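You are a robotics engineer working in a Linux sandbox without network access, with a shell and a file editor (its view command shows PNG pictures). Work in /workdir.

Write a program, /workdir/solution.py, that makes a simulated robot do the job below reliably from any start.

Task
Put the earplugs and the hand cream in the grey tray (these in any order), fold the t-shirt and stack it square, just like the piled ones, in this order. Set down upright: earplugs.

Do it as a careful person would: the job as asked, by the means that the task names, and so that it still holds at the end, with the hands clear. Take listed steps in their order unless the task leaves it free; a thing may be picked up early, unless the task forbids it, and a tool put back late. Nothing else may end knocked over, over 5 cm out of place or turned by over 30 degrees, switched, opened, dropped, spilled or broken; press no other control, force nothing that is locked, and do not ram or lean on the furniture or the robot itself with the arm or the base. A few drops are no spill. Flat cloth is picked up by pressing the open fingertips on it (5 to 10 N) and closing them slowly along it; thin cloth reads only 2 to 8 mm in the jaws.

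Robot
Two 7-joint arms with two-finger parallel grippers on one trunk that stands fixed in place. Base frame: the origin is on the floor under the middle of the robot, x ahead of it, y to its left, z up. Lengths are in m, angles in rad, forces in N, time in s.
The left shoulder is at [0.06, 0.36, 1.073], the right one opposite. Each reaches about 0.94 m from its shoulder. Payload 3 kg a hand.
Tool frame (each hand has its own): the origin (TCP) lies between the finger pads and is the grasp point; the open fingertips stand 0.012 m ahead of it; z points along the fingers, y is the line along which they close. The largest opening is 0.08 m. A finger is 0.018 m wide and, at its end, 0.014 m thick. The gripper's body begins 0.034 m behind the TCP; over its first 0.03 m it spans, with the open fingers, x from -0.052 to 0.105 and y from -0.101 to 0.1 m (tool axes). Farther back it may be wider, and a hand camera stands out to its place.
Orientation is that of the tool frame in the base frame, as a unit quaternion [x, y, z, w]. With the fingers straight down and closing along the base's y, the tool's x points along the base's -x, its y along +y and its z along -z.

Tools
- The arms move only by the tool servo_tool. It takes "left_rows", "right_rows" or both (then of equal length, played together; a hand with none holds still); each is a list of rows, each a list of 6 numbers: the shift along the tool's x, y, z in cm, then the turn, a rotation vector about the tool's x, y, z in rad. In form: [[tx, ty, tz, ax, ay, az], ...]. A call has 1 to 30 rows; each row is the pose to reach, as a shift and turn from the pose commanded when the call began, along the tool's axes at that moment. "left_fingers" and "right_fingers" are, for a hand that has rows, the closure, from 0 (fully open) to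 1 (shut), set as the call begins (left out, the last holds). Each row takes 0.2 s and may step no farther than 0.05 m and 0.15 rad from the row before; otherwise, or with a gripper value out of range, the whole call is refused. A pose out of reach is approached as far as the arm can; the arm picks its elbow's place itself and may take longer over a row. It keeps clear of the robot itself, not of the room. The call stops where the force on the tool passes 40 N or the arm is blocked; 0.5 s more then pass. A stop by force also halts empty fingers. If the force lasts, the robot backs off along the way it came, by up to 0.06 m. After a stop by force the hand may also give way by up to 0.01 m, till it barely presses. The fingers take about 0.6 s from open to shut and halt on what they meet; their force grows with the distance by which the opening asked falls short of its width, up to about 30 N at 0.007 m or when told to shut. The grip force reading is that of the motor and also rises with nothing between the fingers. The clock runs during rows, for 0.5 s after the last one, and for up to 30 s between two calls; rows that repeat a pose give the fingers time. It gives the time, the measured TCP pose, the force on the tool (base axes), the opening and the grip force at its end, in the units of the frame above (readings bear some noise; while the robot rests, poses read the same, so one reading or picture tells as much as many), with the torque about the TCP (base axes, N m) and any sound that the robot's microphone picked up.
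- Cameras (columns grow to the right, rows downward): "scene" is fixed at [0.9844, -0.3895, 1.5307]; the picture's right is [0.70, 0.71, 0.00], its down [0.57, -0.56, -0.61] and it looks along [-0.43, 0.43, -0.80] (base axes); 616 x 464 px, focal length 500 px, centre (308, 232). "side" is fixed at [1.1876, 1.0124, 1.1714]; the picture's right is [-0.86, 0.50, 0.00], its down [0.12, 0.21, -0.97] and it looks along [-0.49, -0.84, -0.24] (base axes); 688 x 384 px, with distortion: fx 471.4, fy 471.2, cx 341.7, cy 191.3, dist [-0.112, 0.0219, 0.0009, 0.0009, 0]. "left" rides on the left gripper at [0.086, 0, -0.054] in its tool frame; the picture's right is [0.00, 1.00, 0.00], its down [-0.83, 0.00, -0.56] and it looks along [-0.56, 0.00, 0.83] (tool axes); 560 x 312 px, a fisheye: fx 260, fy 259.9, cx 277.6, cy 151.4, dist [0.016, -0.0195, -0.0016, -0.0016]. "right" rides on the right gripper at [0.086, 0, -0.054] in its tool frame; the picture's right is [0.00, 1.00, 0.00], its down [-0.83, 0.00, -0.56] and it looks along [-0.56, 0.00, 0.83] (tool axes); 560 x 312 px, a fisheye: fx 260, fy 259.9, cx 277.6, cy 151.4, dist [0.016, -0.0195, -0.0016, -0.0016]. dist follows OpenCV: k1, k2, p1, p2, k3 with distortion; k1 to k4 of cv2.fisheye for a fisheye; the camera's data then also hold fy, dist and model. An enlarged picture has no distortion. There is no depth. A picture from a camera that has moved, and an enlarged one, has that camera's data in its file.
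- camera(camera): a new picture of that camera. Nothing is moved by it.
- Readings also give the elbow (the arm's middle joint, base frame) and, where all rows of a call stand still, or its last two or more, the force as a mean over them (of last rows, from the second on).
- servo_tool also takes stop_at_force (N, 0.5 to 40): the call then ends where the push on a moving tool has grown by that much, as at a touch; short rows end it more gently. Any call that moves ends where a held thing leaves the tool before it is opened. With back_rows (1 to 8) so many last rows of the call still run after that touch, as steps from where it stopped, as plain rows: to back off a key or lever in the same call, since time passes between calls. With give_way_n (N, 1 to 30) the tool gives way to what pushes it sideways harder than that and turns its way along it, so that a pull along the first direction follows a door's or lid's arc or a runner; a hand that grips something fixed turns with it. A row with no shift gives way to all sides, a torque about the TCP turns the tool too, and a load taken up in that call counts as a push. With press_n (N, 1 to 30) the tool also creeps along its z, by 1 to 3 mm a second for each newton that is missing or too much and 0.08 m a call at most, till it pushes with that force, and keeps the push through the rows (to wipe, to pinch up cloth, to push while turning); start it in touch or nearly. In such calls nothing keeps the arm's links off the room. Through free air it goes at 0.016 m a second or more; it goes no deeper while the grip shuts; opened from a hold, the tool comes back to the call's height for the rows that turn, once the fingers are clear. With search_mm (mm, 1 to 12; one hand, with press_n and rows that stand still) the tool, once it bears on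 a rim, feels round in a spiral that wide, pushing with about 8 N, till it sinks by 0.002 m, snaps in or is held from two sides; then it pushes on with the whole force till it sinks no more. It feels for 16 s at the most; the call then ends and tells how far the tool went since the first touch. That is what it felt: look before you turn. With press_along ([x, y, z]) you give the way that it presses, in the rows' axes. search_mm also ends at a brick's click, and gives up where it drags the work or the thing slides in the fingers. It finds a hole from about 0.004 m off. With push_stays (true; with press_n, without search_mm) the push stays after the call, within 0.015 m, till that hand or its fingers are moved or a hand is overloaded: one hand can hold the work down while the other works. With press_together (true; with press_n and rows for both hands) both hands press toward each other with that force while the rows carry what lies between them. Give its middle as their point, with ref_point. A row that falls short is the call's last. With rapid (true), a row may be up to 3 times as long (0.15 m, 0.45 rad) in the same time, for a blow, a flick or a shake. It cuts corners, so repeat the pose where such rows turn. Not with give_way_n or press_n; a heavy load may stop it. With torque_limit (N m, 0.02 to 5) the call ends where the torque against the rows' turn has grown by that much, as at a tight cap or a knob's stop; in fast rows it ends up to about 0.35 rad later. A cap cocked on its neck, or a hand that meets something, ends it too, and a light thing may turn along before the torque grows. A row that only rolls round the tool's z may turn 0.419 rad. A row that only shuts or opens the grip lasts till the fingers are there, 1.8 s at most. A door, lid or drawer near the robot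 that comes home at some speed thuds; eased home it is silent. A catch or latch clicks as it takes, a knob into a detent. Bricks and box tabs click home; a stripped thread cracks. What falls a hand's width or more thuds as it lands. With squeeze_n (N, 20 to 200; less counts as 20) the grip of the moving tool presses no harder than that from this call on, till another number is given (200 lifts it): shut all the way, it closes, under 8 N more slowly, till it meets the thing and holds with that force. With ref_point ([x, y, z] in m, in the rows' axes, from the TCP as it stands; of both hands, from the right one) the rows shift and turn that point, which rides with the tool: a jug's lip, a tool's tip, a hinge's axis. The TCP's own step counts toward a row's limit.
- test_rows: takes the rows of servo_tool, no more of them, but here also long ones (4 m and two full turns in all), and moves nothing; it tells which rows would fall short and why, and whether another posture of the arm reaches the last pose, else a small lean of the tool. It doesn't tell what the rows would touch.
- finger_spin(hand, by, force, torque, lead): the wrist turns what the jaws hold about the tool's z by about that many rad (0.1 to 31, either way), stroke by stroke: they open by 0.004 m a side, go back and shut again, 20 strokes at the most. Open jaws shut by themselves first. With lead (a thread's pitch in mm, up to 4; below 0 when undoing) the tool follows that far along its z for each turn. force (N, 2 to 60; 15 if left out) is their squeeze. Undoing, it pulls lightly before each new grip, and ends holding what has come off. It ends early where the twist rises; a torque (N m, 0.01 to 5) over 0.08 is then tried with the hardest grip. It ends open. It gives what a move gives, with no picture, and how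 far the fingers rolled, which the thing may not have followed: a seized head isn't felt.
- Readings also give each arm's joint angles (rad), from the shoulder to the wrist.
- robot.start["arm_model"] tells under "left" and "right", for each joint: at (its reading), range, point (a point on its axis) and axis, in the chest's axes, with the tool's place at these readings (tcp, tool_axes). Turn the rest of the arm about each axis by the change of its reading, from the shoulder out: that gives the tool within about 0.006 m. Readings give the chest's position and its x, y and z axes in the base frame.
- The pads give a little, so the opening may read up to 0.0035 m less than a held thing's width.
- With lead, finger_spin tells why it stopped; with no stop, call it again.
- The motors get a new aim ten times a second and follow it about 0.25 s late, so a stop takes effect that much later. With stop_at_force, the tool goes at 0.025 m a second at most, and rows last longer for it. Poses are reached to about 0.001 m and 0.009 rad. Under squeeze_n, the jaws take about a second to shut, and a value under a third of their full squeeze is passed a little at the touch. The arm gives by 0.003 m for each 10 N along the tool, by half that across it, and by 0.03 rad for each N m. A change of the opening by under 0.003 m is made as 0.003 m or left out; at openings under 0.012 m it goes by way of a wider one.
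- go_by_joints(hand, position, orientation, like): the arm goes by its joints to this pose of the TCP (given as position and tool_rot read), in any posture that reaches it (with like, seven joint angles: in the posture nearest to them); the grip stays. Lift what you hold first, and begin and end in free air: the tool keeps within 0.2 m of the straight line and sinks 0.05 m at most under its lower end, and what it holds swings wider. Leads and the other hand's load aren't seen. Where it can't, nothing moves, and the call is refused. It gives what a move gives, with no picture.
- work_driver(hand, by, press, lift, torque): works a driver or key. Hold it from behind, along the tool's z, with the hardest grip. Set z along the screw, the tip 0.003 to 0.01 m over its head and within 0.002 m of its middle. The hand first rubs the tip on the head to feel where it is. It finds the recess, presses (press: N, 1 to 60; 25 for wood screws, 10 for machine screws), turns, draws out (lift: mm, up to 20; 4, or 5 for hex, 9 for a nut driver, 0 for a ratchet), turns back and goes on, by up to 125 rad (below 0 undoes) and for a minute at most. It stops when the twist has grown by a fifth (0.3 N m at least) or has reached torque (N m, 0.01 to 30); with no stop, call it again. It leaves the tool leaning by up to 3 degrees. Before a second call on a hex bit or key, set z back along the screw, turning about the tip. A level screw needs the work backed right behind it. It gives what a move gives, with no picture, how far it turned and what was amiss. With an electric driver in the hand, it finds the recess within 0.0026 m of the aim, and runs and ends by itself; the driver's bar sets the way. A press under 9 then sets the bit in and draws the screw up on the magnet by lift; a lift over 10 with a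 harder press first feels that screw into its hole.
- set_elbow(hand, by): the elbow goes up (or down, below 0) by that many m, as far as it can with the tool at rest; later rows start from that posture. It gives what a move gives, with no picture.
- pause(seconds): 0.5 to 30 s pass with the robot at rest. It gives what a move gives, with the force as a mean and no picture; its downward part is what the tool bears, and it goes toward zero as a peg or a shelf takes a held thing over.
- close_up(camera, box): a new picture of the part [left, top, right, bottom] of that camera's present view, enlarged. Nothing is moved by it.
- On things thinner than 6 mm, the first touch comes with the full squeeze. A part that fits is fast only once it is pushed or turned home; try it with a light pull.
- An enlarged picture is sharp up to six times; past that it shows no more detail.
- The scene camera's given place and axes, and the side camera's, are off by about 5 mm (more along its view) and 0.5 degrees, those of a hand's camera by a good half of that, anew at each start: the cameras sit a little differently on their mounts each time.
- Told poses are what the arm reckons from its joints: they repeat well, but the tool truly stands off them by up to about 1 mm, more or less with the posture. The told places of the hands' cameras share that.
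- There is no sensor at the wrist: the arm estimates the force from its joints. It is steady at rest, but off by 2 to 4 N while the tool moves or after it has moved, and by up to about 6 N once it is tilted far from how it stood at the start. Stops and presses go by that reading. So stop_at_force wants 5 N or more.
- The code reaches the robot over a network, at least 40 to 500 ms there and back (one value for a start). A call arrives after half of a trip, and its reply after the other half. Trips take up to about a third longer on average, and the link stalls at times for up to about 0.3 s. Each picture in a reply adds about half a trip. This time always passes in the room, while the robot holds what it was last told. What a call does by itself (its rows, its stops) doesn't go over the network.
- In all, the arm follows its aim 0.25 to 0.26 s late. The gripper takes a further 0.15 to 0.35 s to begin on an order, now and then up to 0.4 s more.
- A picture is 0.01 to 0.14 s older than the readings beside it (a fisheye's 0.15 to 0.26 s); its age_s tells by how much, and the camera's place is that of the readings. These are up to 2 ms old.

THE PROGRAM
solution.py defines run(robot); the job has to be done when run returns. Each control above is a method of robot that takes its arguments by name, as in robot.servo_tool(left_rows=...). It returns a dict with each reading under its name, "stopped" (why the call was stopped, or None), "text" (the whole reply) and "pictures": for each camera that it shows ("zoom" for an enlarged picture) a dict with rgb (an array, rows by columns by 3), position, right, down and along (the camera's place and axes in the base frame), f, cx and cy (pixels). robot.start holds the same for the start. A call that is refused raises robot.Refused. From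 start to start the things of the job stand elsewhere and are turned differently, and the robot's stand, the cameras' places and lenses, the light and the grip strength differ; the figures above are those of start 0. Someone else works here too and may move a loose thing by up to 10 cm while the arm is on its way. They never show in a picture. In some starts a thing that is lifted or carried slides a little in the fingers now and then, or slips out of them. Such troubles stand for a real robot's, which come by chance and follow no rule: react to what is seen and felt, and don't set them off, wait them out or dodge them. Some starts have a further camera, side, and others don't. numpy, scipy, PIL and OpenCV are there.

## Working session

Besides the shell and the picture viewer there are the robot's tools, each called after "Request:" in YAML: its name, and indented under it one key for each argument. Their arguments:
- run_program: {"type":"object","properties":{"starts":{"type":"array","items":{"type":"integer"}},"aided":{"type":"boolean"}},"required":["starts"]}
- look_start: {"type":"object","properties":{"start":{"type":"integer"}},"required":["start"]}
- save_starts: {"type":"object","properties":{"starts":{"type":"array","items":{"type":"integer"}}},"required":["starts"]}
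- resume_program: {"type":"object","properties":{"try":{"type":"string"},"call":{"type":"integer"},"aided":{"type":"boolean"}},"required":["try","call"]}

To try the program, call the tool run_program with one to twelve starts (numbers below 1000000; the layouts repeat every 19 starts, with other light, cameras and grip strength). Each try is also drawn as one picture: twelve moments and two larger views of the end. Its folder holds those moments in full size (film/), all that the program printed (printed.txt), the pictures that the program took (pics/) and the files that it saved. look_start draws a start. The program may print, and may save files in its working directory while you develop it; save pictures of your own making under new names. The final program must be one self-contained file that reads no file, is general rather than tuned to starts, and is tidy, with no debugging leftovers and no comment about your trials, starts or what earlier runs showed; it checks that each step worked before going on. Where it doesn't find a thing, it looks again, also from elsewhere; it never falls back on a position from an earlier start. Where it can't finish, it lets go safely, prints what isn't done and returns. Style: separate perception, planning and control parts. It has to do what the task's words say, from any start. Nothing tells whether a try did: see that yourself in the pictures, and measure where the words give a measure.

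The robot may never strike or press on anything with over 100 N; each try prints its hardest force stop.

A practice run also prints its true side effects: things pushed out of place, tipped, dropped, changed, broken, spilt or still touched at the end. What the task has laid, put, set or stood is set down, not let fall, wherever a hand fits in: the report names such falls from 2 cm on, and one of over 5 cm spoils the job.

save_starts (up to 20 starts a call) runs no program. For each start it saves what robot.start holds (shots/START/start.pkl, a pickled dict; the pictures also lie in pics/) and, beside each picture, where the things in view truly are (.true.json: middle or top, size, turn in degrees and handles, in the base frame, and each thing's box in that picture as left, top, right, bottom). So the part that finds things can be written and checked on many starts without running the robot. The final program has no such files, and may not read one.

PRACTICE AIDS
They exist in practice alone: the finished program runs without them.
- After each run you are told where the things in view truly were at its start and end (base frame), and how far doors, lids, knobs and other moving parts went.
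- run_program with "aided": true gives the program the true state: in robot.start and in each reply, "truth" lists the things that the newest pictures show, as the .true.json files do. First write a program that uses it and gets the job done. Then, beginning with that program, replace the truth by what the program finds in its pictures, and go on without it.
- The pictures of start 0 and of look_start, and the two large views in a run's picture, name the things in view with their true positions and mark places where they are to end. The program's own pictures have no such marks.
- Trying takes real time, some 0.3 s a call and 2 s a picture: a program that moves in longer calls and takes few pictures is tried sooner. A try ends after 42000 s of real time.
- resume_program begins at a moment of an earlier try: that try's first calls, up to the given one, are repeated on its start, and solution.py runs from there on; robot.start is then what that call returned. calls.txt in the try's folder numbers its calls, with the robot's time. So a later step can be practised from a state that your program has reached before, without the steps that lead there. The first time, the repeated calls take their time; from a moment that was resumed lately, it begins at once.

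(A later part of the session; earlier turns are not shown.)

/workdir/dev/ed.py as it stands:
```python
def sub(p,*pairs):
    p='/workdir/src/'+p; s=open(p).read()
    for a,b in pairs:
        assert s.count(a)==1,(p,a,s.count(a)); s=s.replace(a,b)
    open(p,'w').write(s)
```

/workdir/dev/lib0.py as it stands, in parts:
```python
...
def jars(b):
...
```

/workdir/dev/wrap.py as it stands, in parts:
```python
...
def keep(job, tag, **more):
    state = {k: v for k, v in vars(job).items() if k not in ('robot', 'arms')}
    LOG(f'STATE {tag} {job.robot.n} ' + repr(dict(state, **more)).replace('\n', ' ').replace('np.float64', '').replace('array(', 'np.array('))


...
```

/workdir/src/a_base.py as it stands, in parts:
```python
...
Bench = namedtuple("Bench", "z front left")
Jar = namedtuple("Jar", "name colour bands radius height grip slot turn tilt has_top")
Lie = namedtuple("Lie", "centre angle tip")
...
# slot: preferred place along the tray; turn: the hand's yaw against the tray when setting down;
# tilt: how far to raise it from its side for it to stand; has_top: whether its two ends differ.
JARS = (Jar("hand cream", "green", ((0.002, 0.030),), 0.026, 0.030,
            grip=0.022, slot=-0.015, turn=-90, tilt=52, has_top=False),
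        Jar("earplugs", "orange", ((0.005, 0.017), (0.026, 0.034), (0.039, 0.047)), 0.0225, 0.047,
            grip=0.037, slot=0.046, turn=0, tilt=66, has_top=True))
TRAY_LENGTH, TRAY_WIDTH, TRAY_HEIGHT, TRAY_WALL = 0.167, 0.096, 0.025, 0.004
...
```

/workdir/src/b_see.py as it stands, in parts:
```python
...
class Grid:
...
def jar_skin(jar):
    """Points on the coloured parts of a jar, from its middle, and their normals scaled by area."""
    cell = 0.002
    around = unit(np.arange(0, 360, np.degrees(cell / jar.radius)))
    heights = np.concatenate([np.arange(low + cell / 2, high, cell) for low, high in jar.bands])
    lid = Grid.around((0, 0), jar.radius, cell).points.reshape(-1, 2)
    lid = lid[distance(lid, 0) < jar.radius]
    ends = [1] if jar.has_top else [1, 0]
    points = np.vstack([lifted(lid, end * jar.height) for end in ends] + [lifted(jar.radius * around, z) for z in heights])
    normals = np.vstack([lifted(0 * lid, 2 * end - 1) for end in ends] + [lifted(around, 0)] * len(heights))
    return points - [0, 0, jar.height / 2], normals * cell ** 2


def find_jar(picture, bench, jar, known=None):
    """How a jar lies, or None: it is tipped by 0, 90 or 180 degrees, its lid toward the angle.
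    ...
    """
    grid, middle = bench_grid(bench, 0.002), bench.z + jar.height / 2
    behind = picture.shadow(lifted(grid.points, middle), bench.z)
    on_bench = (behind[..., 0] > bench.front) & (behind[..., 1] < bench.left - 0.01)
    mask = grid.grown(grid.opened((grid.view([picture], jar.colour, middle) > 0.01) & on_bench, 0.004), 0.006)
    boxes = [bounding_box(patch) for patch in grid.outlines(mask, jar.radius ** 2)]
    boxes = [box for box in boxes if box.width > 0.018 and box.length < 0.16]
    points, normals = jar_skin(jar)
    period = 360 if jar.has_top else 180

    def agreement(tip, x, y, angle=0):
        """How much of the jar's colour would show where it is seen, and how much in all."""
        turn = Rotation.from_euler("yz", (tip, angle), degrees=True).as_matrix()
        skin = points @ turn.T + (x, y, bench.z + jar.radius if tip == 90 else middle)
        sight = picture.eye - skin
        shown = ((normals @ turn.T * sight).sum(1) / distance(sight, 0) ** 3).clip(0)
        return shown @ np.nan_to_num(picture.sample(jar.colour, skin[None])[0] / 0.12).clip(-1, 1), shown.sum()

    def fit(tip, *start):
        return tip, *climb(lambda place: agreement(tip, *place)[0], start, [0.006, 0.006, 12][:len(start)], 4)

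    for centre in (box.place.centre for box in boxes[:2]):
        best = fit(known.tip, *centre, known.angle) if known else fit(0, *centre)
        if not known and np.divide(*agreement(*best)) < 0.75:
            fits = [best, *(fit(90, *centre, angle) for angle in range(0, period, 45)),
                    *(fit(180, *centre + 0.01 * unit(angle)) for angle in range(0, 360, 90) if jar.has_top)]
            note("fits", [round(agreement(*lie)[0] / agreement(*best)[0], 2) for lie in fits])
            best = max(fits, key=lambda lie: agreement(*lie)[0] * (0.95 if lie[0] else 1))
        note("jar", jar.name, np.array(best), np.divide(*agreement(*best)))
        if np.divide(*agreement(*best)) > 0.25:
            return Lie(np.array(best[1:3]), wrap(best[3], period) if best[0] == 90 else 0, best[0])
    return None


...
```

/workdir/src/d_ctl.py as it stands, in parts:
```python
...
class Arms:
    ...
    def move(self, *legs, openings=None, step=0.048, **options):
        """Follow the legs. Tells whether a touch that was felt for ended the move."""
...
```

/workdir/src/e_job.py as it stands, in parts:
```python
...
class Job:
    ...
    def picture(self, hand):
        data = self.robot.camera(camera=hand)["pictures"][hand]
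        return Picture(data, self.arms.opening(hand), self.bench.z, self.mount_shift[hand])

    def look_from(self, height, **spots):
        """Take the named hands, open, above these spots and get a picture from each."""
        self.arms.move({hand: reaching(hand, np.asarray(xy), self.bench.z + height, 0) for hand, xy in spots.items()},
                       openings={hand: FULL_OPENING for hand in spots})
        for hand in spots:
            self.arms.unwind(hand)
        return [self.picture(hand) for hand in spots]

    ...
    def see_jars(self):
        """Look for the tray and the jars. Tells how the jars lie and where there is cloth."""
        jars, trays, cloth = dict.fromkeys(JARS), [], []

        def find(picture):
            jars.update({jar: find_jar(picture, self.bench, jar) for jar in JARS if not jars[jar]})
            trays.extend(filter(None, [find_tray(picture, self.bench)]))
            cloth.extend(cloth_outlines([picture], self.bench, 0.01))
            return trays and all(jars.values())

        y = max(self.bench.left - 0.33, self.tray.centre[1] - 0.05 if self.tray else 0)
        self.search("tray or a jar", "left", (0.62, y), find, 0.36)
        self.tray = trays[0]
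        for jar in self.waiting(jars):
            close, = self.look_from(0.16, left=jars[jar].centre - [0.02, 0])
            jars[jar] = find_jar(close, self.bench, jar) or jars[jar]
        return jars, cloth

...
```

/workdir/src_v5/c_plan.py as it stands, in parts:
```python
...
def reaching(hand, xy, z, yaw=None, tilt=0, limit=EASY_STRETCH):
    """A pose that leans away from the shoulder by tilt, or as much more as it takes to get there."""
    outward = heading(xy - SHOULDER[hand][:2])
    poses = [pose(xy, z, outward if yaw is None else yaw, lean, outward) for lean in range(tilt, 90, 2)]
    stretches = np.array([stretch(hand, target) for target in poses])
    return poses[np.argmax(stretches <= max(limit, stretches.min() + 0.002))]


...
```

```bash
cd /workdir && grep -v "^STATE\|T grey" runs/050_start103/log.txt | sed -E 's/ w=[0-9]+//; s/ q[-0-9.,]+//' | cut -c1-150 | awk '/# tip/{f=1} f' | grep -v "hand cream\|# fits" | head -90
```

```text
   # tip earplugs False -168.7317
[42] dev<<module><_run_code 22 t=64.8 | l 0.719,0.083,0.840 F0,-2,2 o44.4 g20
[43] lower<dev<<module> 11 t=67.6 | l 0.720,0.085,0.789 F1,-3,2 o44.4 g21
[44] set_fingers<release<dev 1 t=68.9 | l 0.720,0.085,0.789 F1,-3,2 o75.2 g0
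[45] release<dev<<module> 3 t=70.1 | l 0.720,0.085,0.890 F1,-3,1 o75.2 g0
[46] search<see_jars<fill_tray 24 t=75.6 | l 0.620,0.216,1.099 F0,0,0 o80.1 g0
[47] search<see_jars<fill_tray left t=None
      T earplugs 0.706,0.082,0.761 -78.0
      T hem 0.758,-0.388,0.742 0.780,-0.382,0.741 cuff 0.596,-0.181,0.741 0.687,-0.274,0.746 neck 0.854,0.012,0.746 top 0.814 C 0.930,-0.440 0.865,0.0
   # jar earplugs [ 90.      0.701   0.08  192.   ] 0.8788
[48] see_jars<fill_tray<dev 6 t=78.1 | l 0.681,0.081,0.899 F-0,-0,0 o80.1 g0
[49] see_jars<fill_tray<dev left t=None
      T earplugs 0.706,0.082,0.761 -78.0
      T hem 0.758,-0.388,0.742 0.780,-0.382,0.741 cuff 0.596,-0.181,0.741 0.687,-0.274,0.746 neck 0.854,0.012,0.746 top 0.814 C 0.930,-0.440 0.865,0.0
   # jar earplugs [ 90.      0.703   0.08  189.   ] 0.8112
[50] pick<stand_up<fill_tray 11 t=81.3 | l 0.703,0.080,0.899 F-1,-0,0 o66.8 g0
[51] pick<stand_up<fill_tray left t=None
      T earplugs 0.706,0.082,0.761 -78.0
      T hem 0.758,-0.388,0.742 0.780,-0.382,0.741 cuff 0.596,-0.181,0.741 0.687,-0.274,0.746 neck 0.854,0.012,0.746 top 0.814 C 0.930,-0.440 0.865,0.0
   # jar earplugs [  90.       0.705    0.085 -168.   ] 0.8348
[52] pick<stand_up<fill_tray 2 t=82.7 | l 0.706,0.085,0.833 F0,-0,0 o66.8 g0
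[53] pick<stand_up<fill_tray left t=None
      T earplugs 0.706,0.082,0.761 -78.0
      T hem 0.758,-0.388,0.742 0.780,-0.382,0.741 cuff 0.596,-0.181,0.741 0.687,-0.274,0.746 neck 0.854,0.012,0.746 top 0.814 C 0.930,-0.440 0.865,0.0
   # jar earplugs [  90.       0.707    0.084 -162.   ] 0.7428
[54] pick<stand_up<fill_tray 1 t=83.8 | l 0.706,0.085,0.814 F0,-0,0 o66.8 g0
[55] lower<pick<stand_up 8 t=86.0 | l 0.707,0.085,0.778 F-0,-0,2 o66.8 g0
[56] set_fingers<pick<stand_up 1 t=88.4 | l 0.707,0.085,0.777 F0,-1,2 o47.3 g20
[57] stand_up<fill_tray<dev 24 t=93.8 | l 0.638,0.446,0.815 F-0,-2,-0 o47.3 g21
[58] lower<stand_up<fill_tray 9 t=96.5 | l 0.638,0.446,0.777 F-0,-0,2 o47.3 g21 STOP stopped in row 9 (left hand): the force on the tool changed by as
[59] set_fingers<release<stand_up 1 t=97.5 | l 0.638,0.446,0.777 F-0,-0,2 o67.2 g0
[60] release<stand_up<fill_tray 2 t=98.5 | l 0.637,0.445,0.837 F0,1,-0 o67.2 g0
[61] rise<stand_up<fill_tray 3 t=99.8 | l 0.638,0.446,0.937 F0,-0,-1 o67.2 g0
[62] search<see_jars<fill_tray 12 t=102.8 | l 0.621,0.216,1.100 F-0,0,0 o80.1 g0
[63] search<see_jars<fill_tray left t=None
      T earplugs 0.638,0.449,0.761 92.0
      T hem 0.758,-0.388,0.742 0.780,-0.382,0.741 cuff 0.596,-0.181,0.741 0.687,-0.274,0.746 neck 0.854,0.012,0.746 top 0.814 C 0.930,-0.440 0.865,0.0
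   # jar earplugs [90.     0.629  0.444  3.   ] 0.904
[64] see_jars<fill_tray<dev 7 t=105.6 | l 0.609,0.444,0.899 F1,0,0 o80.1 g0
[65] see_jars<fill_tray<dev left t=None
      T earplugs 0.638,0.449,0.761 92.0
      T hem 0.758,-0.388,0.742 0.780,-0.382,0.741 cuff 0.596,-0.181,0.741 0.687,-0.274,0.746 neck 0.854,0.012,0.746 top 0.814 C 0.930,-0.440 0.865,0.0
   # jar earplugs [90.     0.646  0.448 93.   ] 0.1886
[66] pick<stand_up<fill_tray 23 t=111.2 | l 0.640,0.445,0.882 F-0,-0,1 o80.1 g0
[67] pick<stand_up<fill_tray left t=None
      T earplugs 0.638,0.449,0.761 92.0
      T hem 0.758,-0.388,0.742 0.780,-0.382,0.741 cuff 0.596,-0.181,0.741 0.687,-0.274,0.746 neck 0.854,0.012,0.746 top 0.814 C 0.930,-0.440 0.865,0.0
   # jar earplugs [90.     0.641  0.45   0.   ] 0.8066
[68] pick<stand_up<fill_tray 2 t=112.5 | l 0.651,0.450,0.818 F-1,-0,1 o80.1 g0
[69] pick<stand_up<fill_tray left t=None
      T earplugs 0.638,0.449,0.761 92.0
      T hem 0.758,-0.388,0.742 0.780,-0.382,0.741 cuff 0.596,-0.181,0.741 0.687,-0.274,0.746 neck 0.854,0.012,0.746 top 0.814 C 0.930,-0.440 0.865,0.0
   # jar earplugs [90.     0.643  0.45   0.   ] 0.8119
[70] pick<stand_up<fill_tray 1 t=113.5 | l 0.654,0.452,0.797 F-0,0,1 o80.1 g0
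[71] lower<pick<stand_up 8 t=115.7 | l 0.653,0.451,0.762 F0,0,1 o80.1 g0
[72] set_fingers<pick<stand_up 1 t=118.5 | l 0.653,0.451,0.762 F0,0,1 o43.4 g20
[73] stand_up<fill_tray<dev 10 t=122.3 | l 0.641,0.448,0.801 F1,-2,0 o43.4 g20
[74] lower<stand_up<fill_tray 6 t=123.7 | l 0.641,0.448,0.789 F2,-2,2 o43.4 g20
[75] lower<stand_up<fill_tray 3 t=125.1 | l 0.642,0.449,0.784 F1,-2,2 o43.4 g20 STOP stopped in row 3 (left hand): the force on the tool changed by as
[76] set_fingers<release<stand_up 1 t=126.3 | l 0.641,0.449,0.784 F1,-2,2 o63.3 g0
[77] release<stand_up<fill_tray 2 t=127.4 | l 0.586,0.448,0.808 F2,-1,2 o63.3 g0
[78] rise<stand_up<fill_tray 3 t=128.7 | l 0.585,0.448,0.908 F1,-1,1 o63.3 g0
[79] search<see_jars<fill_tray 24 t=134.4 | l 0.620,0.216,1.100 F0,0,-0 o80.1 g0
[80] unwind<search<see_jars 0 t=138.1 | go_by_joints l 0.620,0.216,1.100
[81] search<see_jars<fill_tray left t=None
      T earplugs 0.629,0.451,0.763 92.0
      T hem 0.758,-0.388,0.742 0.780,-0.382,0.741 cuff 0.596,-0.181,0.741 0.687,-0.274,0.746 neck 0.854,0.012,0.746 top 0.814 C 0.930,-0.440 0.865,0.0
   # jar earplugs [0.    0.623 0.45 ] 0.9201
[82] see_jars<fill_tray<dev 7 t=140.7 | l 0.603,0.450,0.900 F0,-1,1 o80.1 g0
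[83] see_jars<fill_tray<dev left t=None
      T earplugs 0.629,0.451,0.763 92.0
      T hem 0.758,-0.388,0.742 0.780,-0.382,0.741 cuff 0.596,-0.181,0.741 0.687,-0.274,0.746 neck 0.854,0.012,0.746 top 0.814 C 0.930,-0.440 0.865,0.0
   # jar earplugs [0.    0.627 0.449] 0.8808
[84] pick<put_in_tray<fill_tray 1 t=141.8 | l 0.627,0.449,0.897 F0,-0,0 o80.1 g0
[85] pick<put_in_tray<fill_tray left t=None
      T earplugs 0.629,0.451,0.763 92.0
      T hem 0.758,-0.388,0.742 0.780,-0.382,0.741 cuff 0.596,-0.181,0.741 0.687,-0.274,0.746 neck 0.854,0.012,0.746 top 0.814 C 0.930,-0.440 0.865,0.0
   # jar earplugs [  0.      0.628   0.449 -37.5  ] 0.8801
[86] pick<put_in_tray<fill_tray 2 t=143.1 | l 0.628,0.449,0.832 F-1,0,1 o80.1 g0
[87] pick<put_in_tray<fill_tray left t=None
      T earplugs 0.629,0.451,0.763 92.0
      T hem 0.758,-0.388,0.742 0.780,-0.382,0.741 cuff 0.596,-0.181,0.741 0.687,-0.274,0.746 neck 0.854,0.012,0.746 top 0.814 C 0.930,-0.440 0.865,0.0
   # jar earplugs [0.    0.628 0.45  6.   ] 0.8864
[88] pick<put_in_tray<fill_tray 1 t=144.2 | l 0.628,0.449,0.812 F1,0,1 o80.1 g0
[89] lower<pick<put_in_tray 7 t=146.2 | l 0.628,0.449,0.777 F0,0,2 o80.1 g0
[90] set_fingers<pick<put_in_tray 1 t=148.9 | l 0.628,0.449,0.777 F0,0,2 o44.8 g21
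[91] put_in_tray<fill_tray<dev 13 t=151.5 | l 0.748,0.305,0.821 F-1,1,0 o26.2 g0 STOP stopped in row 10 (left hand): the held thing left the tool; the
   PRINT An attempt to move the earplugs failed: a move was stopped: stopped in row 10 (left hand): the held thing left the tool; the commanded pose i
[92] let_go<attempt<__exit__ 1 t=153.1 | l 0.748,0.305,0.821 F0,-0,0 o0.0 g16 | r 0.620,-0.581,1.200 F-2,2,-0 o80.1 g0 q-0.2,0.1,-0.2,1.6,0.0,1.4,-0.4
[93] let_go<attempt<__exit__ 1 t=154.3 | l 0.748,0.305,0.821 F-0,-0,0 o24.8 g0 | r 0.620,-0.581,1.200 F-2,2,-1 o80.1 g0 q-0.2,0.1,-0.2,1.6,0.0,1.4,-0.
```

```bash
cd /workdir && for s in 114 106; do echo == $s; grep -v "^STATE\|T grey" runs/050_start$s/log.txt | sed -E 's/ w=[0-9]+//; s/ q[-0-9.,]+//; s/np.float64//g' | cut -c1-130 | awk '/# tip/{f=1} f' | grep -E "hand cream|PRINT|set_fingers<pick|# fits .{20,45}$" | head -42; done
```

```text
== 114
   # tip hand cream True -169.9653
      T hand cream 0.666,0.232,0.770 -81.0
   # fits [(1.0), (1.06), (1.06), (1.06), (1.11)]
   # jar hand cream [ 90.      0.668   0.232 190.5  ] 0.8305
      T hand cream 0.666,0.232,0.770 -81.0
   # jar hand cream [0.    0.676 0.232] 0.8149
      T hand cream 0.666,0.232,0.770 -81.0
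      T hand cream 0.666,0.232,0.770 -81.0
      T hand cream 0.666,0.232,0.770 -81.0
[43] set_fingers<pick<put_in_tray 1 t=62.9 | l 0.654,-0.023,0.777 F-1,1,0 o44.5 g21
      T hand cream 0.666,0.232,0.770 -81.0
   # fits [(1.0), (1.05), (1.05), (1.05), (1.09)]
   # jar hand cream [ 90.      0.667   0.233 190.5  ] 0.8299
      T hand cream 0.666,0.232,0.770 -81.0
   # jar hand cream [0.    0.675 0.233] 0.8241
      T hand cream 0.666,0.232,0.770 -81.0
   # fits [(1.0), (1.05), (1.05), (1.05), (1.09)]
   # jar hand cream [ 90.      0.666   0.232 189.   ] 0.8265
      T hand cream 0.666,0.232,0.770 -81.0
   # jar hand cream [0.    0.675 0.233] 0.8221
      T hand cream 0.668,0.446,0.770 -98.0
   # fits [(1.0), (1.03), (1.03), (1.03), (1.09)]
   # jar hand cream [ 90.      0.668   0.446 181.5  ] 0.8117
      T hand cream 0.668,0.446,0.770 -98.0
   # jar hand cream [0.    0.676 0.446] 0.776
      T hand cream 0.668,0.446,0.770 -98.0
   # fits [(1.0), (1.04), (1.04), (1.04), (1.08)]
   # jar hand cream [ 90.      0.668   0.445 181.5  ] 0.8248
      T hand cream 0.668,0.446,0.770 -98.0
   # jar hand cream [0.    0.678 0.445] 0.7897
      T hand cream 0.668,0.446,0.770 -98.0
   # fits [(1.0), (1.04), (1.04), (1.04), (1.09)]
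   # jar hand cream [ 90.      0.668   0.446 183.   ] 0.8209
      T hand cream 0.668,0.446,0.770 -98.0
   # jar hand cream [0.    0.678 0.446] 0.777
      T hand cream 0.672,0.210,0.770 -87.0
   # fits [(1.0), (1.05), (1.05), (1.05), (1.09)]
   # jar hand cream [ 90.      0.672   0.211 193.5  ] 0.8468
      T hand cream 0.672,0.210,0.770 -87.0
   # jar hand cream [0.    0.681 0.209] 0.836
      T hand cream 0.672,0.210,0.770 -87.0
   # fits [(1.0), (1.04), (1.04), (1.04), (1.08)]
== 106
   # tip hand cream False -101.7592
      T hand cream 0.709,0.096,0.766 -16.0
   # fits [(1.0), (2.04), (2.04), (2.04), (2.04)]
   # jar hand cream [90.     0.71   0.095 72.   ] 0.7184
      T hand cream 0.709,0.096,0.766 -16.0
   # fits [(1.0), (0.83), (1.66), (1.66), (1.66)]
   # jar hand cream [90.     0.707  0.095 81.   ] 0.8561
      T hand cream 0.709,0.096,0.766 -16.0
      T hand cream 0.709,0.096,0.766 -16.0
   # jar hand cream [90.     0.709  0.095 79.5  ] 0.8804
      T hand cream 0.709,0.096,0.766 -16.0
   # jar hand cream [90.     0.708  0.096 81.   ] 0.8711
[44] set_fingers<pick<stand_up 1 t=64.3 | l 0.708,0.096,0.783 F0,1,-1 o30.1 g23
      T hand cream 0.644,0.449,0.766 -93.0
   # fits [(1.0), (1.38), (1.38), (1.51), (1.51)]
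   # jar hand cream [ 90.      0.645   0.447 178.5  ] 0.7224
      T hand cream 0.644,0.449,0.766 -93.0
   # fits [(1.0), (0.97), (0.87), (0.87), (1.05)]
   # jar hand cream [0.    0.648 0.448] 0.7303
      T hand cream 0.644,0.449,0.766 -93.0
      T hand cream 0.644,0.449,0.766 -93.0
   # jar hand cream [0.    0.642 0.444 0.   ] 0.4181
      T hand cream 0.644,0.449,0.766 -93.0
   # jar hand cream [ 0.     0.645  0.44  21.   ] 0.5559
[62] set_fingers<pick<put_in_tray 1 t=93.3 | l 0.645,0.439,0.762 F0,0,-0 o30.0 g23
   PRINT An attempt to move the hand cream failed: the grasp missed.
      T hand cream 0.646,0.436,0.766 -107.0
   # fits [(1.0), (1.32), (1.32), (1.0), (1.45)]
   # jar hand cream [ 90.      0.647   0.434 180.   ] 0.7226
      T hand cream 0.646,0.436,0.766 -107.0
   # fits [(1.0), (0.97), (0.97), (0.87), (1.05)]
   # jar hand cream [0.    0.65  0.435] 0.7289
      T hand cream 0.646,0.436,0.766 -107.0
      T hand cream 0.646,0.436,0.766 -107.0
   # jar hand cream [0.    0.646 0.431 1.5  ] 0.4192
      T hand cream 0.646,0.436,0.766 -107.0
   # jar hand cream [0.    0.647 0.427 0.   ] 0.5596
[79] set_fingers<pick<put_in_tray 1 t=118.9 | l 0.647,0.428,0.762 F0,-0,-0 o30.1 g22
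   PRINT An attempt to move the hand cream failed: the grasp missed.
      T hand cream 0.648,0.449,0.766 -94.0
   # fits [(1.0), (1.37), (1.37), (1.49), (1.49)]
   # jar hand cream [ 90.      0.649   0.447 177.   ] 0.7354
```

```bash
cd /workdir && python3 - <<'EOF'
exec(open('/workdir/dev/ed.py').read())
sub('a_base.py',('tilt has_top"','tilt plain"'),('has_top: whether its two ends differ','plain: coloured all over, with both ends alike'),
('has_top=False','plain=True'),('has_top=True','plain=False'))
sub('b_see.py',('ends = [1] if jar.has_top else [1, 0]','ends = [1, 0] if jar.plain else [1]'),
('period = 360 if jar.has_top else 180','period = 180 if jar.plain else 360'),
('range(0, 360, 90) if jar.has_top)','range(0, 360, 90) if not jar.plain)'),
('if not known and np.divide(*agreement(*best)) < 0.75:','if not known and (jar.plain or np.divide(*agreement(*best)) < 0.75):'))
sub('e_job.py',
('''            close, = self.look_from(0.16, left=jars[jar].centre - [0.02, 0])
            jars[jar] = find_jar(close, self.bench, jar) or jars[jar]
''','''            if jar.plain:  # Only a look from right above tells whether it lies flat or on its rim.
                self.arms.move({"left": reaching("left", jars[jar].centre - [0, 0.025], self.bench.z + 0.25, -90)})
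                jars[jar] = find_jar(self.picture("left"), self.bench, jar) or jars[jar]
'''))
EOF
./build.sh r_tip; W=560 C=3 python3 dev/mm.py 050 103 left 19:25
```

```text
1452 solution.py
(624, 1680, 3)
```

Request:
run_program:
  starts: [102,106,114,117,120,121,122,124,126,129,132,146]
  aided: true

```text
start 102: the program ran to its end; ended at 234 s after 121 calls; force stops 0; side effects: none; picture: runs/051_start102/film.png
truly, at the start (base frame, m): earplugs middle [0.607, 0.073, 0.763], turned 159.0 degrees; grey tray top [0.708, 0.238, 0.744], turned -92.0 degrees; hand cream middle [0.619, -0.01, 0.755], turned -116.0 degrees; work t-shirt middle [0.79, -0.241, 0.757], its own corners (two of the hem, then the upper outer ends) [[0.758, -0.388, 0.742], [0.78, -0.382, 0.741], [0.596, -0.181, 0.741], [0.687, -0.274, 0.746]], the middle of its top edge [0.854, 0.012, 0.746], 32% lying open; grey tray middle [0.708, 0.238, 0.752], turned -92.0 degrees
truly, at the end (base frame, m): earplugs middle [0.747, 0.234, 0.767], turned 157.0 degrees; grey tray top [0.706, 0.236, 0.744], turned -92.0 degrees; hand cream middle [0.688, 0.238, 0.759], turned -36.0 degrees; work t-shirt middle [0.79, -0.241, 0.757], its own corners (two of the hem, then the upper outer ends) [[0.758, -0.388, 0.742], [0.78, -0.382, 0.741], [0.596, -0.181, 0.741], [0.687, -0.274, 0.746]], the middle of its top edge [0.854, 0.012, 0.746], 32% lying open; grey tray middle [0.706, 0.236, 0.752], turned -92.0 degrees

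start 106: the program ran to its end; ended at 170 s after 90 calls; force stops 0; side effects: none; picture: runs/051_start106/film.png
truly, at the start (base frame, m): earplugs middle [0.61, 0.093, 0.763], turned 175.0 degrees; grey tray top [0.767, 0.255, 0.744], turned -93.0 degrees; hand cream middle [0.782, 0.097, 0.755], turned -66.0 degrees; work t-shirt middle [0.79, -0.241, 0.757], its own corners (two of the hem, then the upper outer ends) [[0.758, -0.388, 0.742], [0.78, -0.382, 0.741], [0.596, -0.181, 0.741], [0.687, -0.274, 0.746]], the middle of its top edge [0.854, 0.012, 0.746], 32% lying open; grey tray middle [0.767, 0.255, 0.752], turned -93.0 degrees
truly, at the end (base frame, m): earplugs middle [0.812, 0.252, 0.767], turned 171.0 degrees; grey tray top [0.769, 0.253, 0.744], turned -93.0 degrees; hand cream middle [0.751, 0.254, 0.759], turned 49.0 degrees; work t-shirt middle [0.79, -0.241, 0.757], its own corners (two of the hem, then the upper outer ends) [[0.758, -0.388, 0.742], [0.78, -0.382, 0.741], [0.596, -0.181, 0.741], [0.687, -0.274, 0.746]], the middle of its top edge [0.854, 0.012, 0.746], 32% lying open; grey tray middle [0.769, 0.253, 0.752], turned -93.0 degrees

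start 114: the program ran to its end; ended at 148 s after 73 calls; force stops 0; side effects: none; picture: runs/051_start114/film.png
truly, at the start (base frame, m): earplugs middle [0.654, -0.022, 0.763], turned -98.0 degrees; grey tray top [0.703, 0.239, 0.744], turned -80.0 degrees; hand cream middle [0.748, 0.084, 0.755], turned -23.0 degrees; work t-shirt middle [0.79, -0.241, 0.757], its own corners (two of the hem, then the upper outer ends) [[0.758, -0.388, 0.742], [0.78, -0.382, 0.741], [0.596, -0.181, 0.741], [0.687, -0.274, 0.746]], the middle of its top edge [0.854, 0.012, 0.746], 32% lying open; grey tray middle [0.703, 0.239, 0.752], turned -80.0 degrees
truly, at the end (base frame, m): earplugs middle [0.739, 0.243, 0.767], turned -43.0 degrees; grey tray top [0.697, 0.235, 0.744], turned -79.0 degrees; hand cream middle [0.656, 0.233, 0.759], turned -59.0 degrees; work t-shirt middle [0.79, -0.241, 0.757], its own corners (two of the hem, then the upper outer ends) [[0.758, -0.388, 0.742], [0.78, -0.382, 0.741], [0.596, -0.181, 0.741], [0.687, -0.274, 0.746]], the middle of its top edge [0.854, 0.012, 0.746], 32% lying open; grey tray middle [0.697, 0.235, 0.752], turned -79.0 degrees

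start 117: the program ran to its end; ended at 222 s after 123 calls; force stops 0; side effects: none; picture: runs/051_start117/film.png
truly, at the start (base frame, m): earplugs middle [0.603, -0.047, 0.763], turned -114.0 degrees; grey tray top [0.799, 0.187, 0.744], turned -117.0 degrees; hand cream middle [0.71, 0.01, 0.755], turned 18.0 degrees; work t-shirt middle [0.79, -0.291, 0.757], its own corners (two of the hem, then the upper outer ends) [[0.758, -0.438, 0.742], [0.78, -0.432, 0.741], [0.596, -0.231, 0.741], [0.687, -0.324, 0.746]], the middle of its top edge [0.854, -0.038, 0.746], 32% lying open; grey tray middle [0.799, 0.187, 0.752], turned -117.0 degrees
truly, at the end (base frame, m): earplugs middle [0.826, 0.158, 0.767], turned -111.0 degrees; grey tray top [0.795, 0.179, 0.744], turned -117.0 degrees; hand cream middle [0.773, 0.185, 0.759], turned 27.0 degrees; work t-shirt middle [0.79, -0.291, 0.757], its own corners (two of the hem, then the upper outer ends) [[0.758, -0.438, 0.742], [0.78, -0.432, 0.741], [0.596, -0.231, 0.741], [0.687, -0.324, 0.746]], the middle of its top edge [0.854, -0.038, 0.746], 32% lying open; grey tray middle [0.795, 0.179, 0.752], turned -117.0 degrees

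start 120: the program ran to its end; ended at 143 s after 73 calls; force stops 0; side effects: none; picture: runs/051_start120/film.png
truly, at the start (base frame, m): earplugs middle [0.629, -0.076, 0.763], turned 23.0 degrees; grey tray top [0.709, 0.187, 0.744], turned -104.0 degrees; hand cream middle [0.687, 0.001, 0.755], turned 177.0 degrees; work t-shirt middle [0.79, -0.291, 0.757], its own corners (two of the hem, then the upper outer ends) [[0.758, -0.438, 0.742], [0.78, -0.432, 0.741], [0.596, -0.231, 0.741], [0.687, -0.324, 0.746]], the middle of its top edge [0.854, -0.038, 0.746], 32% lying open; grey tray middle [0.709, 0.187, 0.752], turned -104.0 degrees
truly, at the end (base frame, m): earplugs middle [0.741, 0.175, 0.767], turned 23.0 degrees; grey tray top [0.704, 0.184, 0.744], turned -104.0 degrees; hand cream middle [0.675, 0.184, 0.759], turned 176.0 degrees; work t-shirt middle [0.79, -0.291, 0.757], its own corners (two of the hem, then the upper outer ends) [[0.758, -0.438, 0.742], [0.78, -0.432, 0.741], [0.596, -0.231, 0.741], [0.687, -0.324, 0.746]], the middle of its top edge [0.854, -0.038, 0.746], 32% lying open; grey tray middle [0.704, 0.184, 0.752], turned -104.0 degrees

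start 121: the program ran to its end; ended at 235 s after 123 calls; force stops 0; side effects: none; picture: runs/051_start121/film.png
truly, at the start (base frame, m): earplugs middle [0.607, 0.073, 0.763], turned 159.0 degrees; grey tray top [0.708, 0.238, 0.744], turned -92.0 degrees; hand cream middle [0.619, -0.01, 0.755], turned -116.0 degrees; work t-shirt middle [0.79, -0.241, 0.757], its own corners (two of the hem, then the upper outer ends) [[0.758, -0.388, 0.742], [0.78, -0.382, 0.741], [0.596, -0.181, 0.741], [0.687, -0.274, 0.746]], the middle of its top edge [0.854, 0.012, 0.746], 32% lying open; grey tray middle [0.708, 0.238, 0.752], turned -92.0 degrees
truly, at the end (base frame, m): earplugs middle [0.752, 0.226, 0.767], turned 158.0 degrees; grey tray top [0.709, 0.232, 0.744], turned -91.0 degrees; hand cream middle [0.69, 0.23, 0.759], turned 93.0 degrees; work t-shirt middle [0.79, -0.241, 0.757], its own corners (two of the hem, then the upper outer ends) [[0.758, -0.388, 0.742], [0.78, -0.382, 0.741], [0.596, -0.181, 0.741], [0.687, -0.274, 0.746]], the middle of its top edge [0.854, 0.012, 0.746], 32% lying open; grey tray middle [0.709, 0.232, 0.752], turned -91.0 degrees

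start 122: the program ran to its end; ended at 183 s after 89 calls; force stops 0; side effects: none; picture: runs/051_start122/film.png
truly, at the start (base frame, m): earplugs middle [0.728, 0.065, 0.763], turned 14.0 degrees; grey tray top [0.764, 0.245, 0.744], turned -97.0 degrees; hand cream middle [0.634, 0.041, 0.755], turned 178.0 degrees; work t-shirt middle [0.79, -0.241, 0.757], its own corners (two of the hem, then the upper outer ends) [[0.758, -0.388, 0.742], [0.78, -0.382, 0.741], [0.596, -0.181, 0.741], [0.687, -0.274, 0.746]], the middle of its top edge [0.854, 0.012, 0.746], 32% lying open; grey tray middle [0.764, 0.245, 0.752], turned -97.0 degrees
truly, at the end (base frame, m): earplugs middle [0.8, 0.236, 0.767], turned 51.0 degrees; grey tray top [0.762, 0.242, 0.744], turned -97.0 degrees; hand cream middle [0.741, 0.244, 0.759], turned -153.0 degrees; work t-shirt middle [0.79, -0.241, 0.757], its own corners (two of the hem, then the upper outer ends) [[0.758, -0.388, 0.742], [0.78, -0.382, 0.741], [0.596, -0.181, 0.741], [0.687, -0.274, 0.746]], the middle of its top edge [0.854, 0.012, 0.746], 32% lying open; grey tray middle [0.762, 0.242, 0.752], turned -97.0 degrees

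start 124: the program ran to its end; ended at 229 s after 123 calls; force stops 0; side effects: none; picture: runs/051_start124/film.png
truly, at the start (base frame, m): earplugs middle [0.613, 0.059, 0.763], turned 1.0 degrees; grey tray top [0.754, 0.183, 0.744], turned -96.0 degrees; hand cream middle [0.765, 0.05, 0.755], turned 58.0 degrees; work t-shirt middle [0.79, -0.291, 0.757], its own corners (two of the hem, then the upper outer ends) [[0.758, -0.438, 0.742], [0.78, -0.432, 0.741], [0.596, -0.231, 0.741], [0.687, -0.324, 0.746]], the middle of its top edge [0.854, -0.038, 0.746], 32% lying open; grey tray middle [0.754, 0.183, 0.752], turned -96.0 degrees
truly, at the end (base frame, m): earplugs middle [0.796, 0.174, 0.767], turned -5.0 degrees; grey tray top [0.752, 0.18, 0.744], turned -96.0 degrees; hand cream middle [0.734, 0.18, 0.759], turned -87.0 degrees; work t-shirt middle [0.79, -0.291, 0.757], its own corners (two of the hem, then the upper outer ends) [[0.758, -0.438, 0.742], [0.78, -0.432, 0.741], [0.596, -0.231, 0.741], [0.687, -0.324, 0.746]], the middle of its top edge [0.854, -0.038, 0.746], 32% lying open; grey tray middle [0.752, 0.18, 0.752], turned -96.0 degrees

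start 126: the program ran to its end; ended at 162 s after 75 calls; force stops 0; side effects: none; picture: runs/051_start126/film.png
truly, at the start (base frame, m): earplugs middle [0.597, 0.07, 0.763], turned -34.0 degrees; grey tray top [0.658, 0.227, 0.744], turned -78.0 degrees; hand cream middle [0.678, 0.067, 0.755], turned 160.0 degrees; work t-shirt middle [0.79, -0.241, 0.757], its own corners (two of the hem, then the upper outer ends) [[0.758, -0.388, 0.742], [0.78, -0.382, 0.741], [0.596, -0.181, 0.741], [0.687, -0.274, 0.746]], the middle of its top edge [0.854, 0.012, 0.746], 32% lying open; grey tray middle [0.658, 0.227, 0.752], turned -78.0 degrees
truly, at the end (base frame, m): earplugs middle [0.62, 0.23, 0.767], turned -38.0 degrees; grey tray top [0.657, 0.228, 0.744], turned -78.0 degrees; hand cream middle [0.672, 0.213, 0.759], turned 159.0 degrees; work t-shirt middle [0.79, -0.241, 0.757], its own corners (two of the hem, then the upper outer ends) [[0.758, -0.388, 0.742], [0.78, -0.382, 0.741], [0.596, -0.181, 0.741], [0.687, -0.274, 0.746]], the middle of its top edge [0.854, 0.012, 0.746], 32% lying open; grey tray middle [0.657, 0.228, 0.752], turned -78.0 degrees

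start 129: the program ran to its end; ended at 135 s after 71 calls; force stops 0; side effects: none; picture: runs/051_start129/film.png
truly, at the start (base frame, m): earplugs middle [0.6, 0.183, 0.763], turned -35.0 degrees; grey tray top [0.792, 0.315, 0.744], turned -79.0 degrees; hand cream middle [0.726, 0.167, 0.755], turned 162.0 degrees; work t-shirt middle [0.79, -0.191, 0.757], its own corners (two of the hem, then the upper outer ends) [[0.758, -0.338, 0.742], [0.78, -0.332, 0.741], [0.596, -0.131, 0.741], [0.687, -0.224, 0.746]], the middle of its top edge [0.854, 0.062, 0.746], 32% lying open; grey tray middle [0.792, 0.315, 0.752], turned -79.0 degrees
truly, at the end (base frame, m): earplugs middle [0.834, 0.317, 0.767], turned -40.0 degrees; grey tray top [0.792, 0.31, 0.744], turned -79.0 degrees; hand cream middle [0.763, 0.285, 0.759], turned 167.0 degrees; work t-shirt middle [0.79, -0.191, 0.757], its own corners (two of the hem, then the upper outer ends) [[0.758, -0.338, 0.742], [0.78, -0.332, 0.741], [0.596, -0.131, 0.741], [0.687, -0.224, 0.746]], the middle of its top edge [0.854, 0.062, 0.746], 32% lying open; grey tray middle [0.792, 0.31, 0.752], turned -79.0 degrees

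start 132: the program ran to its end; ended at 189 s after 106 calls; force stops 0; side effects: skin cream was dropped, not set down; hand cream was let fall 6 cm into its place; picture: runs/051_start132/film.png
truly, at the start (base frame, m): earplugs middle [0.61, 0.075, 0.763], turned -83.0 degrees; grey tray top [0.771, 0.18, 0.744], turned -99.0 degrees; hand cream middle [0.618, -0.027, 0.755], turned 0.0 degrees; work t-shirt middle [0.79, -0.291, 0.757], its own corners (two of the hem, then the upper outer ends) [[0.758, -0.438, 0.742], [0.78, -0.432, 0.741], [0.596, -0.231, 0.741], [0.687, -0.324, 0.746]], the middle of its top edge [0.854, -0.038, 0.746], 32% lying open; grey tray middle [0.771, 0.18, 0.752], turned -99.0 degrees
truly, at the end (base frame, m): earplugs middle [0.713, 0.201, 0.767], turned -81.0 degrees; grey tray top [0.771, 0.18, 0.744], turned -100.0 degrees; hand cream middle [0.777, 0.168, 0.77], turned -99.0 degrees; work t-shirt middle [0.79, -0.291, 0.757], its own corners (two of the hem, then the upper outer ends) [[0.758, -0.438, 0.742], [0.78, -0.432, 0.741], [0.596, -0.231, 0.741], [0.687, -0.324, 0.746]], the middle of its top edge [0.854, -0.038, 0.746], 32% lying open; grey tray middle [0.771, 0.18, 0.752], turned -100.0 degrees
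An attempt to set up failed: the left hand did not get where it should.
An attempt to move the hand cream failed: the fingers met something.
An attempt to move the hand cream failed: the fingers met something.

start 146: the program ran to its end; ended at 175 s after 90 calls; force stops 0; side effects: none; picture: runs/051_start146/film.png
truly, at the start (base frame, m): earplugs middle [0.586, 0.101, 0.763], turned -82.0 degrees; grey tray top [0.814, 0.237, 0.744], turned -72.0 degrees; hand cream middle [0.797, 0.098, 0.755], turned 12.0 degrees; work t-shirt middle [0.79, -0.241, 0.757], its own corners (two of the hem, then the upper outer ends) [[0.758, -0.388, 0.742], [0.78, -0.382, 0.741], [0.596, -0.181, 0.741], [0.687, -0.274, 0.746]], the middle of its top edge [0.854, 0.012, 0.746], 32% lying open; grey tray middle [0.814, 0.237, 0.752], turned -72.0 degrees
truly, at the end (base frame, m): earplugs middle [0.849, 0.247, 0.767], turned -79.0 degrees; grey tray top [0.813, 0.233, 0.744], turned -73.0 degrees; hand cream middle [0.793, 0.227, 0.759], turned 5.0 degrees; work t-shirt middle [0.79, -0.241, 0.757], its own corners (two of the hem, then the upper outer ends) [[0.758, -0.388, 0.742], [0.78, -0.382, 0.741], [0.596, -0.181, 0.741], [0.687, -0.274, 0.746]], the middle of its top edge [0.854, 0.012, 0.746], 32% lying open; grey tray middle [0.813, 0.233, 0.752], turned -73.0 degrees
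An attempt to set up failed: a move was stopped: stopped in row 5 (left hand): the held thing left the tool; the commanded pose is now the measured one.
```

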